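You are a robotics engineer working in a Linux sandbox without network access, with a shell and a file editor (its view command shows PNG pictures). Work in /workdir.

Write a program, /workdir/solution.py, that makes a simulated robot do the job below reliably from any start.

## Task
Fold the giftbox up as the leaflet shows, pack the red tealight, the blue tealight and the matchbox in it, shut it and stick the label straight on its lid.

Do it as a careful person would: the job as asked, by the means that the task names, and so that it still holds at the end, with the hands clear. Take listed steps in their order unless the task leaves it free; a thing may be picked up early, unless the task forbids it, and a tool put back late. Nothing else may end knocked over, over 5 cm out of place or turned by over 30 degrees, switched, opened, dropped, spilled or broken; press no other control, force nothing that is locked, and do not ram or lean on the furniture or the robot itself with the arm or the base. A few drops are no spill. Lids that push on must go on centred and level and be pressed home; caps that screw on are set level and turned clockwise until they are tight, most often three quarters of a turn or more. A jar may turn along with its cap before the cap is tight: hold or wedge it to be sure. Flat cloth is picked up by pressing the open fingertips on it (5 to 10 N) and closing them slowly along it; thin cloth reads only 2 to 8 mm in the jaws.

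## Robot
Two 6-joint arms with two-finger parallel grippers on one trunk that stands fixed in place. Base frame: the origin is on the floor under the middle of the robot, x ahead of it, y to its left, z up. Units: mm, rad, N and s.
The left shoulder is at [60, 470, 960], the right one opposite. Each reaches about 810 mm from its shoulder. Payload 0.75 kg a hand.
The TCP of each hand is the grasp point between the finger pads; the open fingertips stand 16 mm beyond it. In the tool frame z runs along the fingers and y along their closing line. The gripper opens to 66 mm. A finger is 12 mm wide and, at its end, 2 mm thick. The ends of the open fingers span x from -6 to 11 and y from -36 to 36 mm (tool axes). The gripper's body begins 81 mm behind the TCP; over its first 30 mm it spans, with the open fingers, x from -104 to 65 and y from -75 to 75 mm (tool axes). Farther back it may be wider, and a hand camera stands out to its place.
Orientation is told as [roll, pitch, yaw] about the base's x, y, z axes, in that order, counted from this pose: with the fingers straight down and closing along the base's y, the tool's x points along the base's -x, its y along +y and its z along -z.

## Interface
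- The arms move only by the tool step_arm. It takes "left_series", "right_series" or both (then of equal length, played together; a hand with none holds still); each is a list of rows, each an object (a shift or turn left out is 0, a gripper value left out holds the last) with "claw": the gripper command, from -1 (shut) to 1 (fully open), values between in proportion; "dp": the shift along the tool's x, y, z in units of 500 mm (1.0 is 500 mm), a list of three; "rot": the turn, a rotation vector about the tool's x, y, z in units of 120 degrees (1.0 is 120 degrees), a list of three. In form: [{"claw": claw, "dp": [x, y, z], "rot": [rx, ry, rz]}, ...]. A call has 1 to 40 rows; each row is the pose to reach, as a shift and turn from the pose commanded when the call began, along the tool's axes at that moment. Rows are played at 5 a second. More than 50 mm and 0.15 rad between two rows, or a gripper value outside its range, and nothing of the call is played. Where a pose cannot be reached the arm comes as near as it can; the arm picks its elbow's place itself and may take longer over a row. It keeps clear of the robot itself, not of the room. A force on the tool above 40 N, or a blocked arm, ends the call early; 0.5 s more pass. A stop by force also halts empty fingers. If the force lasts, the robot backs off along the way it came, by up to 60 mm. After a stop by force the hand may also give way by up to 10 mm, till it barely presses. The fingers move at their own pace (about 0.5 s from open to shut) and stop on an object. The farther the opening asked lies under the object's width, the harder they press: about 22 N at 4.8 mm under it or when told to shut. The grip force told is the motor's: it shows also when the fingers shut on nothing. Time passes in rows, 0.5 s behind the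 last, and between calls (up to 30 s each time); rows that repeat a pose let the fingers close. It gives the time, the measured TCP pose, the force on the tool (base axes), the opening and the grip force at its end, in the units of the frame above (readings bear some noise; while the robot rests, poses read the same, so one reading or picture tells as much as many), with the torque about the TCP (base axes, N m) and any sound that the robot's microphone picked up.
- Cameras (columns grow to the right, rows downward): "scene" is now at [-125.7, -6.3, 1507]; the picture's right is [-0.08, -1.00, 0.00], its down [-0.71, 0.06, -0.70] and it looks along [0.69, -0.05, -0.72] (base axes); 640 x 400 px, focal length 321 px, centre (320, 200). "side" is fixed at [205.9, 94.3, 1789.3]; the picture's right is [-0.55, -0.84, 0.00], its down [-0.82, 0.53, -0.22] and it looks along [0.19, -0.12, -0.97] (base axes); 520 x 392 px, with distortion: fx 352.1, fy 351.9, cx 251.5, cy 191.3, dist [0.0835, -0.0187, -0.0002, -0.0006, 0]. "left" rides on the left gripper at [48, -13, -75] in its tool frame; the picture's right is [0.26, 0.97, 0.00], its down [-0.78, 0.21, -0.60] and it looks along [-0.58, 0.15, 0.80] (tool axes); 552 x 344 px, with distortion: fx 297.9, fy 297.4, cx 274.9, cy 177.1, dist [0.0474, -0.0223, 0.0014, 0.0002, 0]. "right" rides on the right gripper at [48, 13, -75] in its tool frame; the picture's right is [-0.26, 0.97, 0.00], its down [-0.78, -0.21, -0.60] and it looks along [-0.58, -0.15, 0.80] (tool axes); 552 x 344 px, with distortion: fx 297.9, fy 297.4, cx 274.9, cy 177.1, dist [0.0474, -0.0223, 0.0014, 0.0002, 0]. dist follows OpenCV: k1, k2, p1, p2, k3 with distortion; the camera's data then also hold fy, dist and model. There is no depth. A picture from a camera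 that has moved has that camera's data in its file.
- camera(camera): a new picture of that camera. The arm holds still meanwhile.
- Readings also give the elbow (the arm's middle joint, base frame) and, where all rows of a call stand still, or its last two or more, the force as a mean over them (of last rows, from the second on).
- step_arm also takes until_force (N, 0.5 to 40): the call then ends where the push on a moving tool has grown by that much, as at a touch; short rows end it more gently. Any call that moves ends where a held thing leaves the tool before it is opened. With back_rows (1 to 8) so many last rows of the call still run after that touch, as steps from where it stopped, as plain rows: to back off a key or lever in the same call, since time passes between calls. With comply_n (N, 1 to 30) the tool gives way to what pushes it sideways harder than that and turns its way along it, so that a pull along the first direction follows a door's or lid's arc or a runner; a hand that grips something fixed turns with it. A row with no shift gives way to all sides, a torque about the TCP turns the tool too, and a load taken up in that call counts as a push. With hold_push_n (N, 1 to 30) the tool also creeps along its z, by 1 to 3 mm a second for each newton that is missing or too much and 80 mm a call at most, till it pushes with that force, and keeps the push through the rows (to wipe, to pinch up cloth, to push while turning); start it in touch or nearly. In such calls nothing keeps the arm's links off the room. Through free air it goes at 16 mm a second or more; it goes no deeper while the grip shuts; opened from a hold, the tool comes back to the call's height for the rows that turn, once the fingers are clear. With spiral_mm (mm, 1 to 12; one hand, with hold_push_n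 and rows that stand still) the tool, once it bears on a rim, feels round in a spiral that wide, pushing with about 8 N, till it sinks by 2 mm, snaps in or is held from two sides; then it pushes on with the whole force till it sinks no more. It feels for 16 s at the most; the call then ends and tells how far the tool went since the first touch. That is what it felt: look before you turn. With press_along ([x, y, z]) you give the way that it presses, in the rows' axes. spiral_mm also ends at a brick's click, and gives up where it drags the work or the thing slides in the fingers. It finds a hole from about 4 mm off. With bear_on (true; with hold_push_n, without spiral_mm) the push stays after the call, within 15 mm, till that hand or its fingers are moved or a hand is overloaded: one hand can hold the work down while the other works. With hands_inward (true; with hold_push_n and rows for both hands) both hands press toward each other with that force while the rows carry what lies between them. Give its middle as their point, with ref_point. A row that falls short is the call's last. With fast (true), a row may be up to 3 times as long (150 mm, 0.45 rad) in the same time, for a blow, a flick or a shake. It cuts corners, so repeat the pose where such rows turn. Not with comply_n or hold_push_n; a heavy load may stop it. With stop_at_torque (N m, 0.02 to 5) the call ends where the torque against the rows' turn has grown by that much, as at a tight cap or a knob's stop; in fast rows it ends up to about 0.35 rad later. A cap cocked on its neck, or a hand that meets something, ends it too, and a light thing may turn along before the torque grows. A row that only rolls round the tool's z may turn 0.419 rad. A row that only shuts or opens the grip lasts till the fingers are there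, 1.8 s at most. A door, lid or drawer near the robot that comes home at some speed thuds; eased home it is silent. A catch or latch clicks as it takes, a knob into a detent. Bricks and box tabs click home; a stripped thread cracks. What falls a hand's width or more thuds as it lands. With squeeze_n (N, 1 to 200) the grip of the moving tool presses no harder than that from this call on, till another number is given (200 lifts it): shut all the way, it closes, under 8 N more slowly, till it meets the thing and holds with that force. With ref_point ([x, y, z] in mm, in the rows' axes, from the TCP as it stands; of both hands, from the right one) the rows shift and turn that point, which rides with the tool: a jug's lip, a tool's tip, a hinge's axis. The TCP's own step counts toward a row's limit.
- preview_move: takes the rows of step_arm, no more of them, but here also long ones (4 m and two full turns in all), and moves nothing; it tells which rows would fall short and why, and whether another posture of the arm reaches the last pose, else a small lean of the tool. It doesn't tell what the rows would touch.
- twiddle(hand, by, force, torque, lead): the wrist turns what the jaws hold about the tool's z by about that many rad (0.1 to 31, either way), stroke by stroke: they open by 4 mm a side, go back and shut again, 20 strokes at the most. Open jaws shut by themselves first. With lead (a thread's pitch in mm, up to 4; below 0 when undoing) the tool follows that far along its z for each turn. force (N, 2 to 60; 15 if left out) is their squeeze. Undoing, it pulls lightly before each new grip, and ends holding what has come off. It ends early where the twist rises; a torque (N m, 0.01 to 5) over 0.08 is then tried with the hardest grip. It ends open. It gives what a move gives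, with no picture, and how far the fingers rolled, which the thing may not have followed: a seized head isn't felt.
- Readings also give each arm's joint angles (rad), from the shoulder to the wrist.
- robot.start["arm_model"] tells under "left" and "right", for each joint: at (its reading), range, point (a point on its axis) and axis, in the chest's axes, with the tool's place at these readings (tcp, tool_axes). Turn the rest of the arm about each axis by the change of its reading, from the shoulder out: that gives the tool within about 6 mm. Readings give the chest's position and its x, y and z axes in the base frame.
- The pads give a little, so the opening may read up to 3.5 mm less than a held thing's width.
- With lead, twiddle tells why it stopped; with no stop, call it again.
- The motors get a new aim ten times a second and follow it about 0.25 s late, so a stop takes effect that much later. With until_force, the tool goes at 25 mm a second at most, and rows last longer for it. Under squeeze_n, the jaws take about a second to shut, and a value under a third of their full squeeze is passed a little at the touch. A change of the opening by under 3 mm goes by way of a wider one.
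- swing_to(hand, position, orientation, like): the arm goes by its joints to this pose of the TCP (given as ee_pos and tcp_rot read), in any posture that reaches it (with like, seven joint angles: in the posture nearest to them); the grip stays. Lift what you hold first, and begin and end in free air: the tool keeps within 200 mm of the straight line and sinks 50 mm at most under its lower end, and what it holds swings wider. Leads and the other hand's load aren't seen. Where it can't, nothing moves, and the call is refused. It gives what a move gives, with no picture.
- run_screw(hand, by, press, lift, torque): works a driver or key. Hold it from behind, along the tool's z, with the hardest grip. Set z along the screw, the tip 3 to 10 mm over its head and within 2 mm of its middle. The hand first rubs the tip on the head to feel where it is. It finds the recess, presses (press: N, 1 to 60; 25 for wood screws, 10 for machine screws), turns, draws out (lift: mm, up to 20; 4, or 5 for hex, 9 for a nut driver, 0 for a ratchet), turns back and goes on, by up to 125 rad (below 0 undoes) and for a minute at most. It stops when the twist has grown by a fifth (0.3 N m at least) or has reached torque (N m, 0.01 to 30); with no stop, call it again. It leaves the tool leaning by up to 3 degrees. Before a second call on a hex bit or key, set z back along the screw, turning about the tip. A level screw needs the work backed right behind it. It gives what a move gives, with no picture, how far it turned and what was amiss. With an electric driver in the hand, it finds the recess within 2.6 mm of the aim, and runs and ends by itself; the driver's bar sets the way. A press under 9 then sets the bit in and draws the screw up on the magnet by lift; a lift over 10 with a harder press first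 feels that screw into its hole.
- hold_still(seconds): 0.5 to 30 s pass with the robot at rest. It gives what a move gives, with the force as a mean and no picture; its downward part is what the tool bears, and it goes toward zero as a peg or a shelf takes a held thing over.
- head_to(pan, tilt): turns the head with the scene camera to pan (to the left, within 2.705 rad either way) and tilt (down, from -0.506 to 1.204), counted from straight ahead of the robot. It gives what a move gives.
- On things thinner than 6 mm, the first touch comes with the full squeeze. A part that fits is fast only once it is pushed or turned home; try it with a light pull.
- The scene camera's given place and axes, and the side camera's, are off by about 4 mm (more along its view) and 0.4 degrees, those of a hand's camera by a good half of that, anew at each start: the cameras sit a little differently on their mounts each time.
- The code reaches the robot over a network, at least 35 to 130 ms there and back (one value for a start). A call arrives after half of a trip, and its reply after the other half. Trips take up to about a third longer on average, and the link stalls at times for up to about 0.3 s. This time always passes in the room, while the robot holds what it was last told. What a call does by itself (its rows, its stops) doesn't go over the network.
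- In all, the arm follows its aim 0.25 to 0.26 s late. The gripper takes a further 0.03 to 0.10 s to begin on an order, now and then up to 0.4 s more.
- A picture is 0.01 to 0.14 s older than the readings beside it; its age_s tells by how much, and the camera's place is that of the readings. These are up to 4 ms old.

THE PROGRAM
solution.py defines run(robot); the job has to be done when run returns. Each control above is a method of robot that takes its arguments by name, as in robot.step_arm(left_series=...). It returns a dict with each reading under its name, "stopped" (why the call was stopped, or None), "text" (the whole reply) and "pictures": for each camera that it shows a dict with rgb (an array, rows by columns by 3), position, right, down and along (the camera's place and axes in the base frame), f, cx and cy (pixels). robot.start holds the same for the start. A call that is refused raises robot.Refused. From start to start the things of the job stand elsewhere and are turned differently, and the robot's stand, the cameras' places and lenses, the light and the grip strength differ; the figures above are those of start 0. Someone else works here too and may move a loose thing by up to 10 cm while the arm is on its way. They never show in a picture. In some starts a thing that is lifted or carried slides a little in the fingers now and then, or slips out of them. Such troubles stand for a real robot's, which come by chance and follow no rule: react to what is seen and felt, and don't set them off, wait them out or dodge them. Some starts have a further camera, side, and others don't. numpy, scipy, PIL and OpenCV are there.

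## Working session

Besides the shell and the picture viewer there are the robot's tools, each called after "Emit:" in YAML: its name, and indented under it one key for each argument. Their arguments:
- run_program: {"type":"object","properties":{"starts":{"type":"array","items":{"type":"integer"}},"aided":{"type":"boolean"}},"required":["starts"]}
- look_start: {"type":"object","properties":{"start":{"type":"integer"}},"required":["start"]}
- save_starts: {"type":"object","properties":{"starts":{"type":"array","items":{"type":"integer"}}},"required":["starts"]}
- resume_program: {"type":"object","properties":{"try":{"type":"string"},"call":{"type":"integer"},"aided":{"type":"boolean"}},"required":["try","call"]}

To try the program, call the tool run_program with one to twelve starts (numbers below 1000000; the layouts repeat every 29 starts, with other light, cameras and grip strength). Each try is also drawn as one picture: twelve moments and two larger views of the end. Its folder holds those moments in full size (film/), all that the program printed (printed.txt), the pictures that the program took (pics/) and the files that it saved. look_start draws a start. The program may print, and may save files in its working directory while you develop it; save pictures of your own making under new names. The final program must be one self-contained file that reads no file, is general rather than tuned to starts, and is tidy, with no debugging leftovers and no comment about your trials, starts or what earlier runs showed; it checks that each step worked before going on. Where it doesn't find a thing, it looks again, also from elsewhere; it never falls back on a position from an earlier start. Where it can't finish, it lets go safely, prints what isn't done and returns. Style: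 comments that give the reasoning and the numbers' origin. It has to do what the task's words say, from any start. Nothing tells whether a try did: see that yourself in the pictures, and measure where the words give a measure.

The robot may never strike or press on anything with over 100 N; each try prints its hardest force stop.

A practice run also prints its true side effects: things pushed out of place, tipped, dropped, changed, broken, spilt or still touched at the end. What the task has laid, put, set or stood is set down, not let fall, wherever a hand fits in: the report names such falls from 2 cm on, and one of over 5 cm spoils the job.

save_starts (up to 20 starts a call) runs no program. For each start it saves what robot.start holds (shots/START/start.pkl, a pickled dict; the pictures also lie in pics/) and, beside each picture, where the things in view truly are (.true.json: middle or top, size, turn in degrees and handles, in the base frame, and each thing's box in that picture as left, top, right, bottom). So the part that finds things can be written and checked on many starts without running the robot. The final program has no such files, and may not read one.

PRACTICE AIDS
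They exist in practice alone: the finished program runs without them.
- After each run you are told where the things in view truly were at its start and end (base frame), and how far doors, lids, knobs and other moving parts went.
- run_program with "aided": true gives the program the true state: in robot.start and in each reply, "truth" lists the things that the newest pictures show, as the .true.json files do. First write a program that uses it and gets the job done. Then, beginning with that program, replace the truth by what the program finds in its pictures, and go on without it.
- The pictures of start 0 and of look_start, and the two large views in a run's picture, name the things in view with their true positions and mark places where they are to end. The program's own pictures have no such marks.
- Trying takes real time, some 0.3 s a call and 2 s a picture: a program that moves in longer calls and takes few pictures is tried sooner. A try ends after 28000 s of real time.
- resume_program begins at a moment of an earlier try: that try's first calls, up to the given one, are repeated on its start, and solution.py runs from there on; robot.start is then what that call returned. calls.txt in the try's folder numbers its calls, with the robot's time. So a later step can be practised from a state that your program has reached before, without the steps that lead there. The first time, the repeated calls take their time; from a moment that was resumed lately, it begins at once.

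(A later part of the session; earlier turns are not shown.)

View /workdir/pics/a.png

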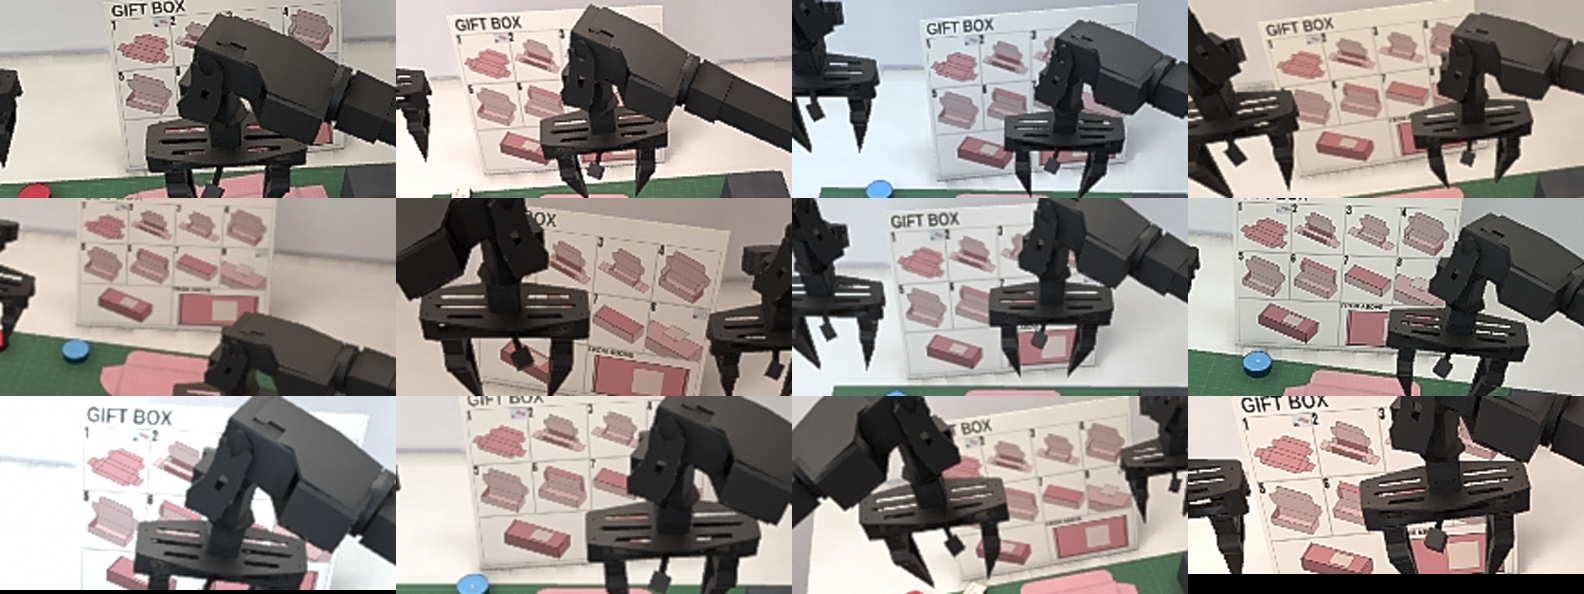

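```bash
cd /workdir/dev; wc -l p*.py dv.py; cat p1_kin.py p2_arm.py p3_rig.py
```

```text
  127 p1_kin.py
   97 p2_arm.py
  133 p3_rig.py
  111 p4_shapes.py
   57 p5_strokes.py
  270 p6_sight.py
  117 p7_room.py
   99 p8_hands.py
  398 p9_fold.py
   48 pb_shut.py
  116 plan.py
   98 dv.py
 1671 total
import re

import cv2
import numpy as np
from scipy import ndimage
from scipy.spatial import ConvexHull
from scipy.spatial.transform import Rotation

DEG = np.pi / 180
LEFT, RIGHT = "left", "right"
HANDS = (LEFT, RIGHT)


# ---------------------------------------------------------------- rigid motions

def turn(v):
    """Rotation matrix of a rotation vector."""
    return cv2.Rodrigues(np.asarray(v, float))[0]


def turn_of(R):
    """Rotation vector of a rotation matrix."""
    return Rotation.from_matrix(R).as_rotvec()


def rx(a):
    c, s = np.cos(a), np.sin(a)
    return np.array([[1, 0, 0], [0, c, -s], [0, s, c]])


def ry(a):
    c, s = np.cos(a), np.sin(a)
    return np.array([[c, 0, s], [0, 1, 0], [-s, 0, c]])


def rz(a):
    c, s = np.cos(a), np.sin(a)
    return np.array([[c, -s, 0], [s, c, 0], [0, 0, 1]])


def frame(R=None, p=(0, 0, 0)):
    """4 x 4 pose from axes and origin."""
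    T = np.eye(4)
    if R is not None:
        T[:3, :3] = R
    T[:3, 3] = p
    return T


def inverse(T):
    return frame(T[:3, :3].T, -T[:3, :3].T @ T[:3, 3])


def apply(T, points):
    return np.asarray(points, float) @ T[:3, :3].T + T[:3, 3]


def shifted(T, d):
    return frame(T[:3, :3], T[:3, 3] + d)


def unit(v):
    v = np.asarray(v, float)
    return v / np.linalg.norm(v)


# ---------------------------------------------------------------- the arms' geometry
# Link lengths and joint directions are those of robot.start["arm_model"].

DOWN = np.diag([-1.0, 1.0, -1.0])        # tool axes at roll = pitch = yaw = 0
FLANGE = np.array([[0, 0, 1.0], [0, 1, 0], [-1, 0, 0]])
MIRROR = {LEFT: -1, RIGHT: 1}            # the left arm counts joints 1, 4 and 6 the other way
UPPER_ARM = np.array([60.0, 0, 300])
FOREARM, WRIST_TO_TCP = 300.0, 199.7
JOINT_MIN = np.array([-3.05, -1.81, 0.04, -3.05, -1.83, -3.05])
JOINT_MAX = np.array([3.05, 1.22, 3.10, 3.05, 2.19, 3.05])


def shoulder(hand):
    return np.array([60.0, -470.0 * MIRROR[hand], 960.0])


def links(hand, q):
    """Elbow, wrist, the six joint axes and the tool's axes at the joint angles q."""
    s = MIRROR[hand]
    R = rz(s * q[0]) @ ry(q[1])
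    elbow = shoulder(hand) + R @ UPPER_ARM
    R = R @ ry(q[2] - np.pi / 2)
    wrist = elbow + FOREARM * R[:, 0]
    axes = [np.array([0, 0, s]), R[:, 1], R[:, 1], s * R[:, 0]]
    R = R @ rx(s * q[3]) @ ry(q[4])
    axes += [R[:, 1], s * R[:, 0]]
    return elbow, wrist, np.array(axes), R @ rx(s * q[5]) @ FLANGE


def forward(hand, q):
    _, wrist, _, R = links(hand, q)
    return frame(R, wrist + WRIST_TO_TCP * R[:, 2])


def joints_for(hand, T):
    """Joint angles (elbow up, wrist bent down) for a tool pose; stretched out if it is too far."""
    s = MIRROR[hand]
    w = T[:3, 3] - WRIST_TO_TCP * T[:3, 2] - shoulder(hand)
    heading, r = np.arctan2(w[1], w[0]), np.hypot(w[0], w[1])
    d, upper = np.hypot(r, w[2]), np.linalg.norm(UPPER_ARM)
    rise = np.arctan2(w[2], r) + np.arccos(min(1, (upper ** 2 + d ** 2 - FOREARM ** 2) / (2 * upper * d)))
    q2 = np.pi / 2 - rise - np.arctan2(UPPER_ARM[0], UPPER_ARM[2])
    slope = np.arctan2(w[2] - upper * np.sin(rise), r - upper * np.cos(rise))
    M = (rz(heading) @ ry(-slope)).T @ T[:3, :3] @ FLANGE.T
    return np.array([s * heading, q2, np.pi / 2 - slope - q2, s * np.arctan2(M[1, 0], -M[2, 0]),
                     np.arccos(np.clip(M[0, 0], -1, 1)), s * np.arctan2(M[0, 1], M[0, 2])])


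def gravity_torque(hand, q):
    """Torque (N m) of the arm's own weight at each joint, from rough link masses (kg)."""
    elbow, wrist, axes, R = links(hand, q)
    base = shoulder(hand)
    masses = np.array([0.8, 0.32, 0.41, 0.12, 0.6])
    centres = np.array([base + 0.7 * (elbow - base), elbow + 0.35 * (wrist - elbow),
                        elbow + 0.87 * (wrist - elbow), wrist + 45 * R[:, 2],
                        wrist + 105 * R[:, 2] - 12 * R[:, 0]])
    torque = np.zeros(6)
    for j, pivot in ((1, base), (2, elbow), (3, wrist), (4, wrist), (5, wrist)):
        lever = masses[j - 1:] @ (centres[j - 1:] - pivot)
        torque[j] = 9.81e-3 * (lever[0] * axes[j, 1] - lever[1] * axes[j, 0])
    return torque


# ---------------------------------------------------------------- true poses and motion

TIP = np.array([3.8, 0.0, 16.0])         # middle of the shut fingertips' end, in tool axes


class Arm:
    """One arm: where it truly is, and what to command so that it truly gets somewhere.

    `error` says how the real arm differs from its readings: six joint zeros (rad), the shift
    (mm) and tilt (rad) of its foot, and the turn and shift of the camera on its mount.
    SPREAD is the size to expect of each.
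    The motors lag their command by a sag under gravity and by a band of friction against the
    way they last moved; both are added to the command, and trimmed from what is read.
    """

    SPREAD = np.r_[[3 * DEG] * 6, [10] * 3, [0.4 * DEG] * 2, [0.25 * DEG] * 3, 1.5, 1.5, 3.5]
    SAG = np.array([0, 0.16, 0.16, 0.8, 0.35, 0]) * DEG          # per N m
    GIVE = np.array([0.5, 0.15, 0.15, 0.65, 0.2, 1.5]) * DEG   # per N m of a load on the tool
    BAND = np.array([0.29, 0.62, 0.40, 0.10, 0.10, 0.22]) * DEG
    REVERSAL = 0.08 * DEG                # travel over which the friction is taken to turn round

    def __init__(self, hand):
        self.hand = hand
        self.error = np.zeros(len(self.SPREAD))
        self.mount = None                # the camera's nominal pose in tool axes
        self.band = self.BAND.copy()
        self.trim = np.zeros(6)
        self.drag = np.zeros(6)          # -1 to 1: which way each joint was last driven
        self.q = self.read = self.command = self.goal = None
        self.adrift = True               # the commanded pose is known only roughly
        self.opening, self.claw = 66.0, 1.0
        self.force, self.push = np.zeros(3), np.zeros(3)

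    def take(self, reply):
        axes = Rotation.from_euler("xyz", reply[self.hand + "_tcp_rot"]).as_matrix() @ DOWN
        self.read = frame(axes, reply[self.hand + "_ee_pos"])
        self.q = joints_for(self.hand, self.read)
        self.opening = reply[self.hand + "_opening"]
        self.force = np.array(reply.get(self.hand + "_mean force", reply[self.hand + "_contact_force"]))

    @property
    def foot(self):
        R, base = turn([*self.error[9:11], 0]), shoulder(self.hand)
        return frame(R, base - R @ base + self.error[6:9])

    def pose_at(self, q):
        return self.foot @ forward(self.hand, q + self.error[:6])

    @property
    def pose(self):
        return self.pose_at(self.q)

    def camera_at(self, q):
        return self.pose_at(q) @ self.mount @ frame(turn(self.error[11:14]), self.error[14:17])

    def reading_for(self, T):
        """The joint readings at which the tool truly has the pose T."""
        return joints_for(self.hand, inverse(self.foot) @ T) - self.error[:6]

    def command_for(self, q, push=(0, 0, 0)):
        """The pose to command so that the joints read q while the fingertips push with `push` (N)."""
        elbow, wrist, axes, R = links(self.hand, q)
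        levers = wrist + (WRIST_TO_TCP + TIP[2]) * R[:, 2] - np.array([shoulder(self.hand)] * 2 + [elbow] + [wrist] * 3)
        torque = np.cross(axes, levers) @ np.asarray(push, float) / 1000
        return forward(self.hand, q - self.SAG * gravity_torque(self.hand, q) + self.GIVE * torque
                       + self.trim + self.band * self.drag)

    def commands(self, path, boost=0):
        """The commands that take the tool through a path of (true pose, claw, push)."""
        commands, before = [], self.q
        for T, _, push in path:
            q = self.reading_for(T)
            self.drag = np.clip(self.drag + (q - before) / self.REVERSAL, -1, 1)
            before = q
            commands.append(self.command_for(q + boost, push))
        return commands

    def row(self, command, claw):
        step = inverse(self.command) @ command
        return {"dp": (step[:3, 3] / 500).tolist(), "rot": (turn_of(step[:3, :3]) / (120 * DEG)).tolist(),
                "claw": float(claw)}

    def learn(self, moved):
        """After a move through free air, put a little of what is left over into trim and band.

        A joint scatters by 0.2 degrees from move to move. Far more means that the robot has
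        changed the commanded pose by itself, as it does after an overload.
        """
        miss = self.reading_for(self.goal) - self.q
        if np.abs(miss * [1, 1, 1, 0.6, 0.8, 0.5]).max() > 0.85 * DEG:
            self.adrift = True
        elif not self.adrift:
            sure = (np.abs(moved) > 0.3 * DEG) & (np.abs(self.drag) > 0.99) & (moved * self.drag > 0)
            self.trim += 0.1 * miss * sure
            self.band = np.clip(self.band + 0.08 * miss * self.drag * sure, 0.6 * self.BAND, 1.5 * self.BAND)


def rows_between(A, B, speed, most=0.12):
    """Rows needed from A to B. A row lasts 0.2 s; a turn counts like the way of the wrist, 200 mm away."""
    way = np.linalg.norm(apply(B, TIP) - apply(A, TIP))
    angle = np.linalg.norm(turn_of(A[:3, :3].T @ B[:3, :3]))
    return max(1, int(np.ceil(max(max(way, 200 * angle) / (0.2 * speed), angle / most) - 1e-6)))


def blend(A, B, share):
    """The pose that far from A to B, with the fingertips on a straight line."""
    R = A[:3, :3] @ turn(share * turn_of(A[:3, :3].T @ B[:3, :3]))
    return frame(R, (1 - share) * apply(A, TIP) + share * apply(B, TIP) - R @ TIP)


class Mishap(Exception):
    """A move did not go as planned. The step can be tried again once the hands have drawn back."""


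class Rig:
    """The robot, moved by true tool poses."""

    def __init__(self, robot):
        self.robot = robot
        self.arms = {hand: Arm(hand) for hand in HANDS}
        self.heard = ""
        self.take(robot.start)
        for arm in self.arms.values():
            arm.command, arm.goal = arm.read, arm.pose
            arm.mount = camera_mount(arm.hand, robot.start)

    def take(self, reply):
        self.reply = reply
        self.heard += reply["text"]
        for arm in self.arms.values():
            arm.take(reply)

    def call(self, name, **arguments):
        reply = getattr(self.robot, name)(**arguments)
        if "left_ee_pos" in reply:
            self.take(reply)
        return reply

    def swing(self, hand, T, push=np.zeros(3)):
        """Go by the joints to T. Afterwards the commanded pose is known exactly."""
        arm = self.arms[hand]
        q = arm.reading_for(T)
        arm.drag = np.clip((q - arm.q) / arm.REVERSAL, -1, 1)
        command = arm.command_for(q, push)
        reply = self.call("swing_to", hand=hand, position=command[:3, 3].tolist(), like=np.insert(q, 2, 0).tolist(),
                          orientation=Rotation.from_matrix(command[:3, :3] @ DOWN).as_euler("xyz").tolist())
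        if reply["stopped"]:
            self.give_up(reply["stopped"])
        arm.command, arm.goal, arm.push, arm.adrift = command, T, push, False

    def give_up(self, why):
        """After a stop, each arm's command lies somewhere in the friction band round the place reached."""
        for arm in self.arms.values():
            arm.drag, arm.push = np.zeros(6), np.zeros(3)
            arm.command, arm.goal, arm.adrift = arm.command_for(arm.q), arm.pose, True
        raise Mishap(why)

    def play(self, paths, free=False, boost=0, carrying=False):
        """Play paths of (pose, claw, push) for one hand or both."""
        arms, length = [self.arms[hand] for hand in paths], max(len(path) for path in paths.values())
        paths = [path + [path[-1]] * (length - len(path)) for path in paths.values()]
        before, rows, heading = [arm.q for arm in arms], [[(arm.command, arm.claw) for arm in arms]], [0]
        for n, commands in enumerate(zip(*[arm.commands(path, boost) for arm, path in zip(arms, paths)])):
            last = rows[-1]
            parts = max(rows_between(A, B, 230, 0.14) for (A, _), B in zip(last, commands))
            rows += [[(blend(A, B, (k + 1) / parts), path[n][1]) for (A, _), B, path in zip(last, commands, paths)]
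                     for k in range(parts)]
            heading += [n] * parts
        for chunk in np.array_split(np.arange(1, len(rows)), (len(rows) + 38) // 40):
            reply = self.call("step_arm", **{arm.hand + "_series": [arm.row(*rows[k][n]) for k in chunk]
                                             for n, arm in enumerate(arms)})
            stopped = reply["stopped"] or ("out of reach" if "out of reach" in reply["text"] else "")
            number = re.search(r"row (\d+)", stopped)
            reached = chunk[min(int(number.group(1)), len(chunk)) - 1 if number else -1]
            for arm, path, (command, claw) in zip(arms, paths, rows[reached]):
                arm.command, arm.claw = command, claw
                arm.goal, _, arm.push = path[heading[reached]]
            if "left the tool" in stopped and not carrying:
                # Card that gives way between the jaws counts as dropped, and both arms slacken.
                for arm in self.arms.values():
                    self.swing(arm.hand, arm.goal, arm.push)
                if reached + 1 < len(rows):
                    self.play({arm.hand: path[heading[reached + 1]:] for arm, path in zip(arms, paths)})
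                return
            if stopped:
                self.give_up(stopped)
        if free:
            for arm, q in zip(arms, before):
                arm.learn(arm.q - q)

    def move(self, keys, speed=150, free=False, **options):
        """keys: for each hand that moves, its keys. Both hands pass their n-th keys together.

        A key is a pose, (pose, claw) or (pose, claw, push); a claw of None stays as it is.
        """
        paths = {hand: [] for hand in keys}
        state = {hand: (self.arms[hand].goal, self.arms[hand].claw, self.arms[hand].push) for hand in keys}
        for n in range(max(len(k) for k in keys.values())):
            legs = {}
            for hand, its in keys.items():
                key = its[min(n, len(its) - 1)]
                B, claw, push = ((key if isinstance(key, tuple) else (key,)) + (None, None))[:3]
                legs[hand] = (B, state[hand][1] if claw is None else claw, np.zeros(3) if push is None else push)
            count = max(rows_between(state[hand][0], legs[hand][0], speed) for hand in keys)
            for hand, (B, to, harder) in legs.items():
                A, claw, push = state[hand]
                paths[hand] += [(blend(A, B, t), claw + (to - claw) * t, push + (harder - push) * t)
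                                for t in np.arange(1, count + 1) / count]
            state = legs
        return self.play(paths, free, **options)

    def miss(self, hand):
        arm = self.arms[hand]
        return apply(arm.goal, TIP) - apply(arm.pose, TIP)

    def settle(self, hand, within=1.2, tries=3):
        """In free air: nudge until the fingertips are within so many mm of their goal."""
        arm, boost = self.arms[hand], np.zeros(6)
        if arm.adrift:
            self.swing(hand, arm.goal)
        for _ in range(tries):
            if np.linalg.norm(self.miss(hand)) <= within:
                return
            gap = arm.reading_for(arm.goal) - arm.q
            # A joint that stuck although it was driven that way needs a little more.
            boost = np.where(gap * arm.drag > 0, boost + 0.7 * np.clip(gap, -0.5 * DEG, 0.5 * DEG), 0)
            arm.drag = np.zeros(6)
            self.play({hand: [(arm.goal, arm.claw, np.zeros(3))] * 2}, boost=boost)
```

```bash
cd /workdir/dev; cat p4_shapes.py p5_strokes.py p7_room.py p8_hands.py
```

```text
# ---------------------------------------------------------------- the box's geometry
# Box axes: X to the right, Y toward the lid, Z up, from the middle of the floor panel, on the mat.
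# Outlines and creases (mm) are measured on the flat blank. The card is 2 mm thick and folds about
# its middle; a positive angle folds a panel toward the side that lies up.

CARD = 2.0
RIM = 49.0                               # height of the finished tray


def both_sides(half):
    return half + [(-x, y) for x, y in half[::-1]]


def blank_panels():
    """name: (the panel it hangs on, a point of its crease, the way it points from there, outline)."""
    ear = [(113.5, 48), (151, 48), (155.5, 52), (155.5, 75.5), (132, 90.2), (113.5, 91.5)]
    panels = {
        "floor": (None, (0, 0), (0, 1), both_sides([(116, -46), (116, 46)])),
        "front": ("floor", (0, -46), (0, -1), both_sides([(113.3, -46), (113.3, -93)])),
        "back": ("floor", (0, 46), (0, 1), both_sides([(113.3, 46), (113.3, 93)])),
        "lid": ("back", (0, 93), (0, 1), both_sides([(108, 93), (108, 183)])),
        "tuck": ("lid", (0, 183), (0, 1), both_sides([(104, 183), (104, 207), (101, 214), (97, 219.5),
                                                      (92, 223), (85, 225)]))}
    for s in (-1, 1):
        for name, parent, x, outline in (
                ("outer", "floor", 116, [(116, -47), (163, -47), (163, 47), (116, 47)]),
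                ("top", ("outer", s), 163, [(163, -44), (168, -44), (168, 44), (163, 44)]),
                ("inner", ("top", s), 168, [(168, -44), (213.4, -40.8), (213.4, 40.8), (168, 44)]),
                ("front ear", "front", 113.5, [(x, -y) for x, y in ear]),
                ("back ear", "back", 113.5, ear),
                ("wing", "lid", 107.5, [(107.5, 95), (118, 98), (128, 105.5), (137.5, 117), (147, 133.5),
                                        (147, 165), (107.5, 178.8)])):
            panels[name, s] = (parent, (s * x, 0), (s, 0), [(s * x, y) for x, y in outline])
    return panels


PANELS = blank_panels()


def panel_poses(angles, box=np.eye(4)):
    """For each panel, the motion that takes it from the flat blank to these angles (degrees)."""
    poses = {}
    for name, (parent, point, way, _) in PANELS.items():
        pivot = np.array([*point, CARD / 2])
        R = turn(angles.get(name, 0) * DEG * np.array([way[1], -way[0], 0.0]))
        poses[name] = (box if parent is None else poses[parent]) @ frame(R, pivot - R @ pivot)
    return poses


def along_outline(outline, step):
    """Points at most `step` apart round an outline."""
    corners = np.array(outline, float)
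    return np.vstack([np.linspace(a, b, int(np.ceil(np.linalg.norm(b - a) / step)), endpoint=False)
                      for a, b in zip(corners, np.roll(corners, -1, 0))])


def panel_points(outline, step=7.0):
    """Points in a panel's middle plane: close together on its rim, a grid within."""
    corners = np.array(outline, np.float32)
    low, high = corners.min(0), corners.max(0)
    grid = [(x, y) for x in np.arange(low[0] + step / 2, high[0], step) for y in np.arange(low[1] + step / 2, high[1], step)
            if cv2.pointPolygonTest(corners, (float(x), float(y)), True) > 2]
    flat = np.vstack([along_outline(outline, 3.0), np.reshape(grid, (-1, 2))])
    return np.c_[flat, np.full(len(flat), CARD / 2)]


PANEL_POINTS = {name: panel_points(panel[3]) for name, panel in PANELS.items()}


# ---------------------------------------------------------------- the hand's geometry
# Convex parts in tool axes (mm), from the robot's description and the hand's look in the cameras.

def block(xs, ys, zs):
    return np.array([(x, y, z) for x in xs for y in ys for z in zs], float)


class Convex:
    def __init__(self, corners):
        self.corners = np.asarray(corners, float)
        self.planes = np.unique(ConvexHull(self.corners).equations.round(5), axis=0).astype(np.float32)

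    def distance(self, points):
        """How far points lie outside (never more than truly); below zero inside."""
        return (self.planes[:, :3] @ points.T + self.planes[:, 3:]).max(0)


# The finger on the +y side when shut, by its cross-sections; the other is its mirror image.
FINGER = Convex(np.vstack([block((-1, 8.5), (0, 2), [16]), block((-19, 19), (3.5, 22), [-35]),
                           block((-28, 28), (5, 26), [-55, -80])]))
BODY = {hand: [Convex(block((-30, 30), (-76, 76), (-103, -77))),                    # the fingers' rail
               Convex(block((-35, 32), (-38, 38), (-215, -100))),                   # motor and wrist
               Convex(block((-112, -25), (-28, 28), (-143, -96))),                  # the big camera
               Convex(block((25, 67), 13 * MIRROR[hand] + np.array([-13, 13]), (-98, -72)))]
        for hand in HANDS}


def finger_distance(points, opening):
    folded = points.copy()
    folded[:, 1] = np.abs(folded[:, 1]) - opening / 2
    return FINGER.distance(folded)


def body_distance(hand, points):
    return np.min([part.distance(points) for part in BODY[hand]], 0)


def hand_corners(hand, opening):
    finger = FINGER.corners + [0, opening / 2, 0]
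    return np.vstack([finger, finger * [1, -1, 1]] + [part.corners for part in BODY[hand]])


# ---------------------------------------------------------------- placing a finger on a panel

def orient(lean_x, lean_y, spin):
    """Tool axes in box axes: the hand leans toward +X and +Y and is spun about itself (degrees).

    With no spin the jaws close along X and the big camera is on the side of the lid.
    """
    return turn(np.array([-lean_y, lean_x, 0.0]) * DEG) @ rz(spin * DEG) @ np.array([[0, -1, 0], [-1, 0, 0], [0, 0, -1.0]])


def lean_of(R):
    """The inverse of orient."""
    tilt = np.cross([0, 0, 1], -R[:, 2])
    tilt *= np.arccos(np.clip(-R[2, 2], -1, 1)) / max(np.linalg.norm(tilt), 1e-9)
    rest = turn(-tilt) @ R @ orient(0, 0, 0).T
    return np.array([tilt[1], -tilt[0], np.arctan2(rest[1, 0], rest[0, 0])]) / DEG


def tip_of(opening=0, finger=0):
    """Middle of the end of the finger on the tool's +y (1) or -y (-1) side, or of both (0)."""
    return TIP + [0, finger * (opening / 2 + 1), 0]


def tip_at(point, lean, opening=0, finger=0):
    R = orient(*lean)
    return frame(R, np.asarray(point, float) - R @ tip_of(opening, finger))


def claw_for(opening):
    return opening / 33 - 1                  # the jaws open to 66 mm


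def touch(pose, name, spot, lean, opening=0, finger=0, side=-1):
    """The tool pose at which a finger just touches a panel near `spot` (a point of the flat blank).

    `side` is -1 for the face that lay on the mat, 1 for the other. The fingers are wedges, so the
    flank may meet the panel's rim before the end meets its face.
    """
    away = side * pose[:3, 2]
    T = tip_at(apply(pose, [*spot, CARD / 2 + side]), lean, opening, finger)
    way = T[:3, :3].T @ away
    back = 4.5 * abs(way[0]) + (1 if finger else 2) * abs(way[1])       # half the size of the end
    rim = along_outline(PANELS[name][3], 2.0)
    rim = apply(inverse(T) @ pose, np.c_[rim, np.full(len(rim), CARD / 2 + side)])
    for s in (finger,) if finger else (-1, 1):
        rate = -FINGER.planes[:, :3] @ (way * [1, s, 1]) + 1e-6
        reach = -(FINGER.planes[:, :3] @ (rim * [1, s, 1] - [0, opening / 2, 0]).T + FINGER.planes[:, 3:]) / rate[:, None]
        leaves, enters = reach[rate > 0].min(0), reach[rate < 0].max(0)
        back = max(back, leaves[leaves > enters].max(initial=0))
    return shifted(T, away * back)


def lean_at(leans, angle):
    """The lean at an angle of a stroke, from a table {angle: lean}."""
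    return np.array([np.interp(angle, list(leans), column) for column in zip(*leans.values())])


# ---------------------------------------------------------------- keeping clear of things

TABLE = MAT - 8                          # the board is 8 mm thick
DECK = np.array([180.0, 833.0])          # x and z of the front edge of the robot's own platform
LEAFLET_X = 720.0                        # the leaflet stands beyond this
FOREARM_RADIUS = 42.0


def shell(xs, ys, zs, step=12.0):
    """Points all over a block's faces."""
    axes = [np.linspace(a, b, int((b - a) / step) + 2) for a, b in (xs, ys, zs)]
    points = np.stack(np.meshgrid(*axes), -1).reshape(-1, 3)
    return points[((points == points.min(0)) | (points == points.max(0))).any(1)]


BODY_SHELL = {hand: np.vstack([shell(*zip(part.corners.min(0), part.corners.max(0)), 20) for part in BODY[hand]])
              for hand in HANDS}
FINGER_SHELL = np.vstack([np.linspace(FINGER.corners[k], FINGER.corners[n], 6)
                          for k, n in ((0, 4), (1, 5), (2, 6), (3, 7), (4, 8), (5, 10), (6, 12), (7, 14))])


def hand_shell(hand, opening):
    finger = FINGER_SHELL + [0, opening / 2, 0]
    return np.vstack([finger, finger * [1, -1, 1], BODY_SHELL[hand]])


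def segment_distance(points, a, b):
    share = np.clip((points - a) @ (b - a) / ((b - a) @ (b - a)), 0, 1)
    return np.linalg.norm(points - a - share[:, None] * (b - a), axis=1)


def strain(arm, T):
    """0 if the arm takes the pose with ease; grows as it nears a limit, to 1 at the limit and on."""
    q = arm.reading_for(T)
    short = np.linalg.norm(arm.pose_at(q)[:3, 3] - T[:3, 3])
    # A straight wrist (joint 5 at 0) or a stretched elbow (joint 3 at 2.94) makes the joints race.
    margins = np.r_[q - JOINT_MIN, JOINT_MAX - q, q[4] - 0.12, 2.75 - q[2], 2.4 - abs(q[3])]
    return max(0, 1 - (margins.min() - 0.08) / 0.15) + max(0, short - 1)


class Room:
    """What a hand could run into: the box, the things on the table, the robot's platform, the other arm."""

    def __init__(self, arms):
        self.arms = arms
        self.box = None
        self.solids = {}                 # name: points on its surface

    def obstacles(self, hand, box=True, other=True, without=()):
        clouds = [points for name, points in self.solids.items() if name not in without]
        if box and self.box is not None:
            clouds += [apply(pose, PANEL_POINTS[name][::2]) for name, pose in zip(NAMES, self.box.poses())
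                       if name not in without]
        if other:
            arm = self.arms[LEFT if hand == RIGHT else RIGHT]
            clouds.append(apply(arm.goal, hand_shell(arm.hand, 33 * (arm.claw + 1))))
            elbow, wrist, axes, _ = links(arm.hand, joints_for(arm.hand, arm.goal))
            ring = FOREARM_RADIUS * np.array([turn(axes[3] * k * np.pi / 4) @ axes[2] for k in range(8)])
            clouds.append((np.linspace(elbow, wrist + 30 * unit(wrist - elbow), 14)[:, None] + ring).reshape(-1, 3))
        return np.vstack(clouds + [np.zeros((1, 3))]).astype(np.float32)

    def gap(self, hand, T, opening, obstacles, ground=True):
        """The least distance (mm) of hand and forearm from the obstacles and the fixed surroundings."""
        local = ((obstacles - T[:3, 3]) @ T[:3, :3]).astype(np.float32)
        near = local[(np.abs(local - [-20, 0, -100]) < [135, 120, 160]).all(1)]
        gaps = [40.0]
        if len(near):
            gaps += [finger_distance(near, opening).min(), body_distance(hand, near).min()]
        elbow, wrist, _, _ = links(hand, joints_for(hand, T))
        gaps.append(segment_distance(obstacles, elbow, wrist).min() - FOREARM_RADIUS)
        outside = hand_shell(hand, opening)
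        points = apply(T, outside)
        gaps += [LEAFLET_X - points[:, 0].max(), (points[0 if ground else len(FINGER_SHELL) * 2:, 2] - MAT).min()]
        # The robot minds its platform by its readings, the hand meets it by its true pose.
        read = apply(forward(hand, self.arms[hand].reading_for(T)), outside)
        gaps.append(np.max(np.vstack([points, read])[:, ::2] - DECK, axis=1).min() - 10)
        return min(gaps)

    def route(self, hand, goal, opening, obstacles, margin=18.0):
        """Poses from where the hand is to the goal: away, across by the joints, and in."""
        arm = self.arms[hand]

        def cost(poses):
            gaps = np.array([self.gap(hand, T, opening, obstacles) for T in poses])
            return (np.maximum(0, margin - gaps) ** 2).sum() + 300 * np.maximum(0, 2 - gaps).sum()

        def exits(T):
            found = []
            outward, up = np.array([0, -MIRROR[hand], 0]), np.array([0, 0, 1])
            for way in (0 * up, 40 * up, 90 * up, 160 * up, -50 * T[:3, 2], 70 * outward, 70 * outward + 60 * up,
                        -70 * T[:3, 2] + 70 * up, 130 * outward + 120 * up):
                count = int(np.linalg.norm(way) / 12) + 1
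                poses = [shifted(T, way * k / count) for k in range(count + 1)]
                if not way.any() or strain(arm, poses[-1]) < 1:
                    found.append((cost(poses[1:]) * way.any() + 0.3 * np.linalg.norm(way), poses))
            return found

        def across(A, B):
            a, b = arm.reading_for(A), arm.reading_for(B)
            count = int(np.abs(b - a) @ [500, 450, 350, 150, 200, 80] / 25) + 2
            return [A] + [arm.pose_at(q) for q in np.linspace(a, b, count + 1)[1:-1]] + [B]

        direct = across(arm.goal, goal)
        if cost(direct[1:-1]) == 0:
            return direct
        best, entries = (np.inf, None), exits(goal)
        for ends, away, back in sorted(((a[0] + b[0], a[1], b[1]) for a in exits(arm.goal) for b in entries),
                                       key=lambda choice: choice[0]):
            if ends >= best[0]:
                break
            middle = across(away[-1], back[-1])
            total = ends + cost(middle[1:-1]) + 2 * len(middle)
            if total < best[0]:
                best = (total, [away[-1]] + middle[1:-1] + [back[-1], goal])
        return best[1]


# ---------------------------------------------------------------- moving about and looking

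class Unfinished(Exception):
    """The job cannot go on."""


def side_hand(side):
    return RIGHT if side > 0 else LEFT


def mirrored(lean, side):
    """Leans are written for the right hand on the box's right side."""
    return np.array([side * lean[0], lean[1], side * lean[2]], float)


AHEAD = rz(-90 * DEG)                    # box axes when its front faces the robot
AT_REST = (330, 360, MAT + 190), (15, 0, 20)        # fingertips (x, outward, z) and lean of an idle hand

# Fingertips (from the middle of the blank) and leans for calibrating: from high up to low down,
# with the turns of the wrist that the folding needs.
CALIBRATION = [((90, -30, 150), (10, 15, 0)), ((150, 0, 110), (10, 0, 85)), ((110, 50, 70), (15, 5, 170)),
               ((100, 0, 50), (35, 5, 130)), ((90, 20, 50), (38, 12, 70)), ((110, -20, 45), (35, 10, 0)),
               ((120, 0, 45), (5, -18, -45)), ((150, -70, 50), (-8, 22, 25))]


class Worker(Rig):
    """The robot, with what it knows of the room."""

    def __init__(self, robot):
        super().__init__(robot)
        self.room = Room(self.arms)
        self.head_error = np.zeros(6)

    @property
    def box(self):
        return self.room.box

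    def travel(self, hand, T, claw=None, speed=180, without=(), carrying=False):
        """Through free air to T; the jaws go to `claw` once the hand has drawn away."""
        arm = self.arms[hand]
        claw = arm.claw if claw is None else claw
        opening = 33 * (max(claw, arm.claw) + 1)
        keys = self.room.route(hand, T, opening, self.room.obstacles(hand, without=without))
        if arm.adrift:
            self.move({hand: [keys[0]]})
            self.swing(hand, keys[0])
        paths = [(arm.goal, arm.claw, np.zeros(3))]
        # Thin the keys out to rows of even pace.
        dense = [blend(A, B, (k + 1) / n) for A, B in zip([arm.goal] + keys, keys)
                 for n in [rows_between(A, B, 20)] for k in range(n)]
        away = rows_between(arm.goal, keys[0], 20)
        for k, (pose, after) in enumerate(zip(dense, dense[1:] + [None])):
            if after is None or rows_between(paths[-1][0], after, speed) > 1 or k == away - 1:
                paths.append((pose, claw if k >= away else arm.claw, np.zeros(3)))
        self.play({hand: paths[1:]}, free=True, carrying=carrying)
        if arm.adrift:
            self.swing(hand, T)

    def rest(self, hand):
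        (x, y, z), lean = AT_REST
        side = MIRROR[hand]
        self.travel(hand, frame(AHEAD, (x, -side * y, z)) @ tip_at((0, 0, 0), mirrored(lean, side)), 1)

    def eased(self, hand, T, margin):
        """T, drawn toward the shoulder until it is in easy reach and raised until it is clear."""
        obstacles = self.room.obstacles(hand)
        for _ in range(25):
            if strain(self.arms[hand], T) > 0.3:
                T = shifted(T, 12 * unit((shoulder(hand) - T[:3, 3]) * [1, 1, 0]))
            elif self.room.gap(hand, T, 66, obstacles) < margin:
                T = shifted(T, [0, 0, 10])
        return T

    def view(self, camera):
        picture = self.call("camera", camera=camera)["pictures"][camera]
        if camera in HANDS:
            return hand_view(self.arms[camera], picture)
        given = camera_pose(picture)
        return View(picture, lambda: given @ frame(turn(self.head_error[:3]), self.head_error[3:]))

    def calibrate(self, hand):
        """Learn the arm's errors from how the flat blank shows in its camera."""
        arm, side, views = self.arms[hand], MIRROR[hand], []
        middle = frame(AHEAD, apply(self.box.frame, [0, 66, 0]))
        for n, ((x, y, z), lean) in enumerate(CALIBRATION):
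            T = middle @ tip_at((side * x, y, z), mirrored(lean, side))
            self.travel(hand, self.eased(hand, T, 35 if n < 2 else 20), 1)
            views.append(self.view(hand))
            reading = arm.reading_for(arm.goal)
            matches = fit(self.box, views, [(arm.error, 0 * arm.SPREAD, arm.SPREAD)],
                          (70, 50, 35, 25, 15, 8, 4) if n < 2 else (25, 12, 6, 4))
            arm.goal = arm.pose_at(reading)
            self.note("cal", hand, n, "%.2f" % agreement(self.box, matches[-1:]))
        return agreement(self.box, matches)

    def note(self, *words):
        pass
```

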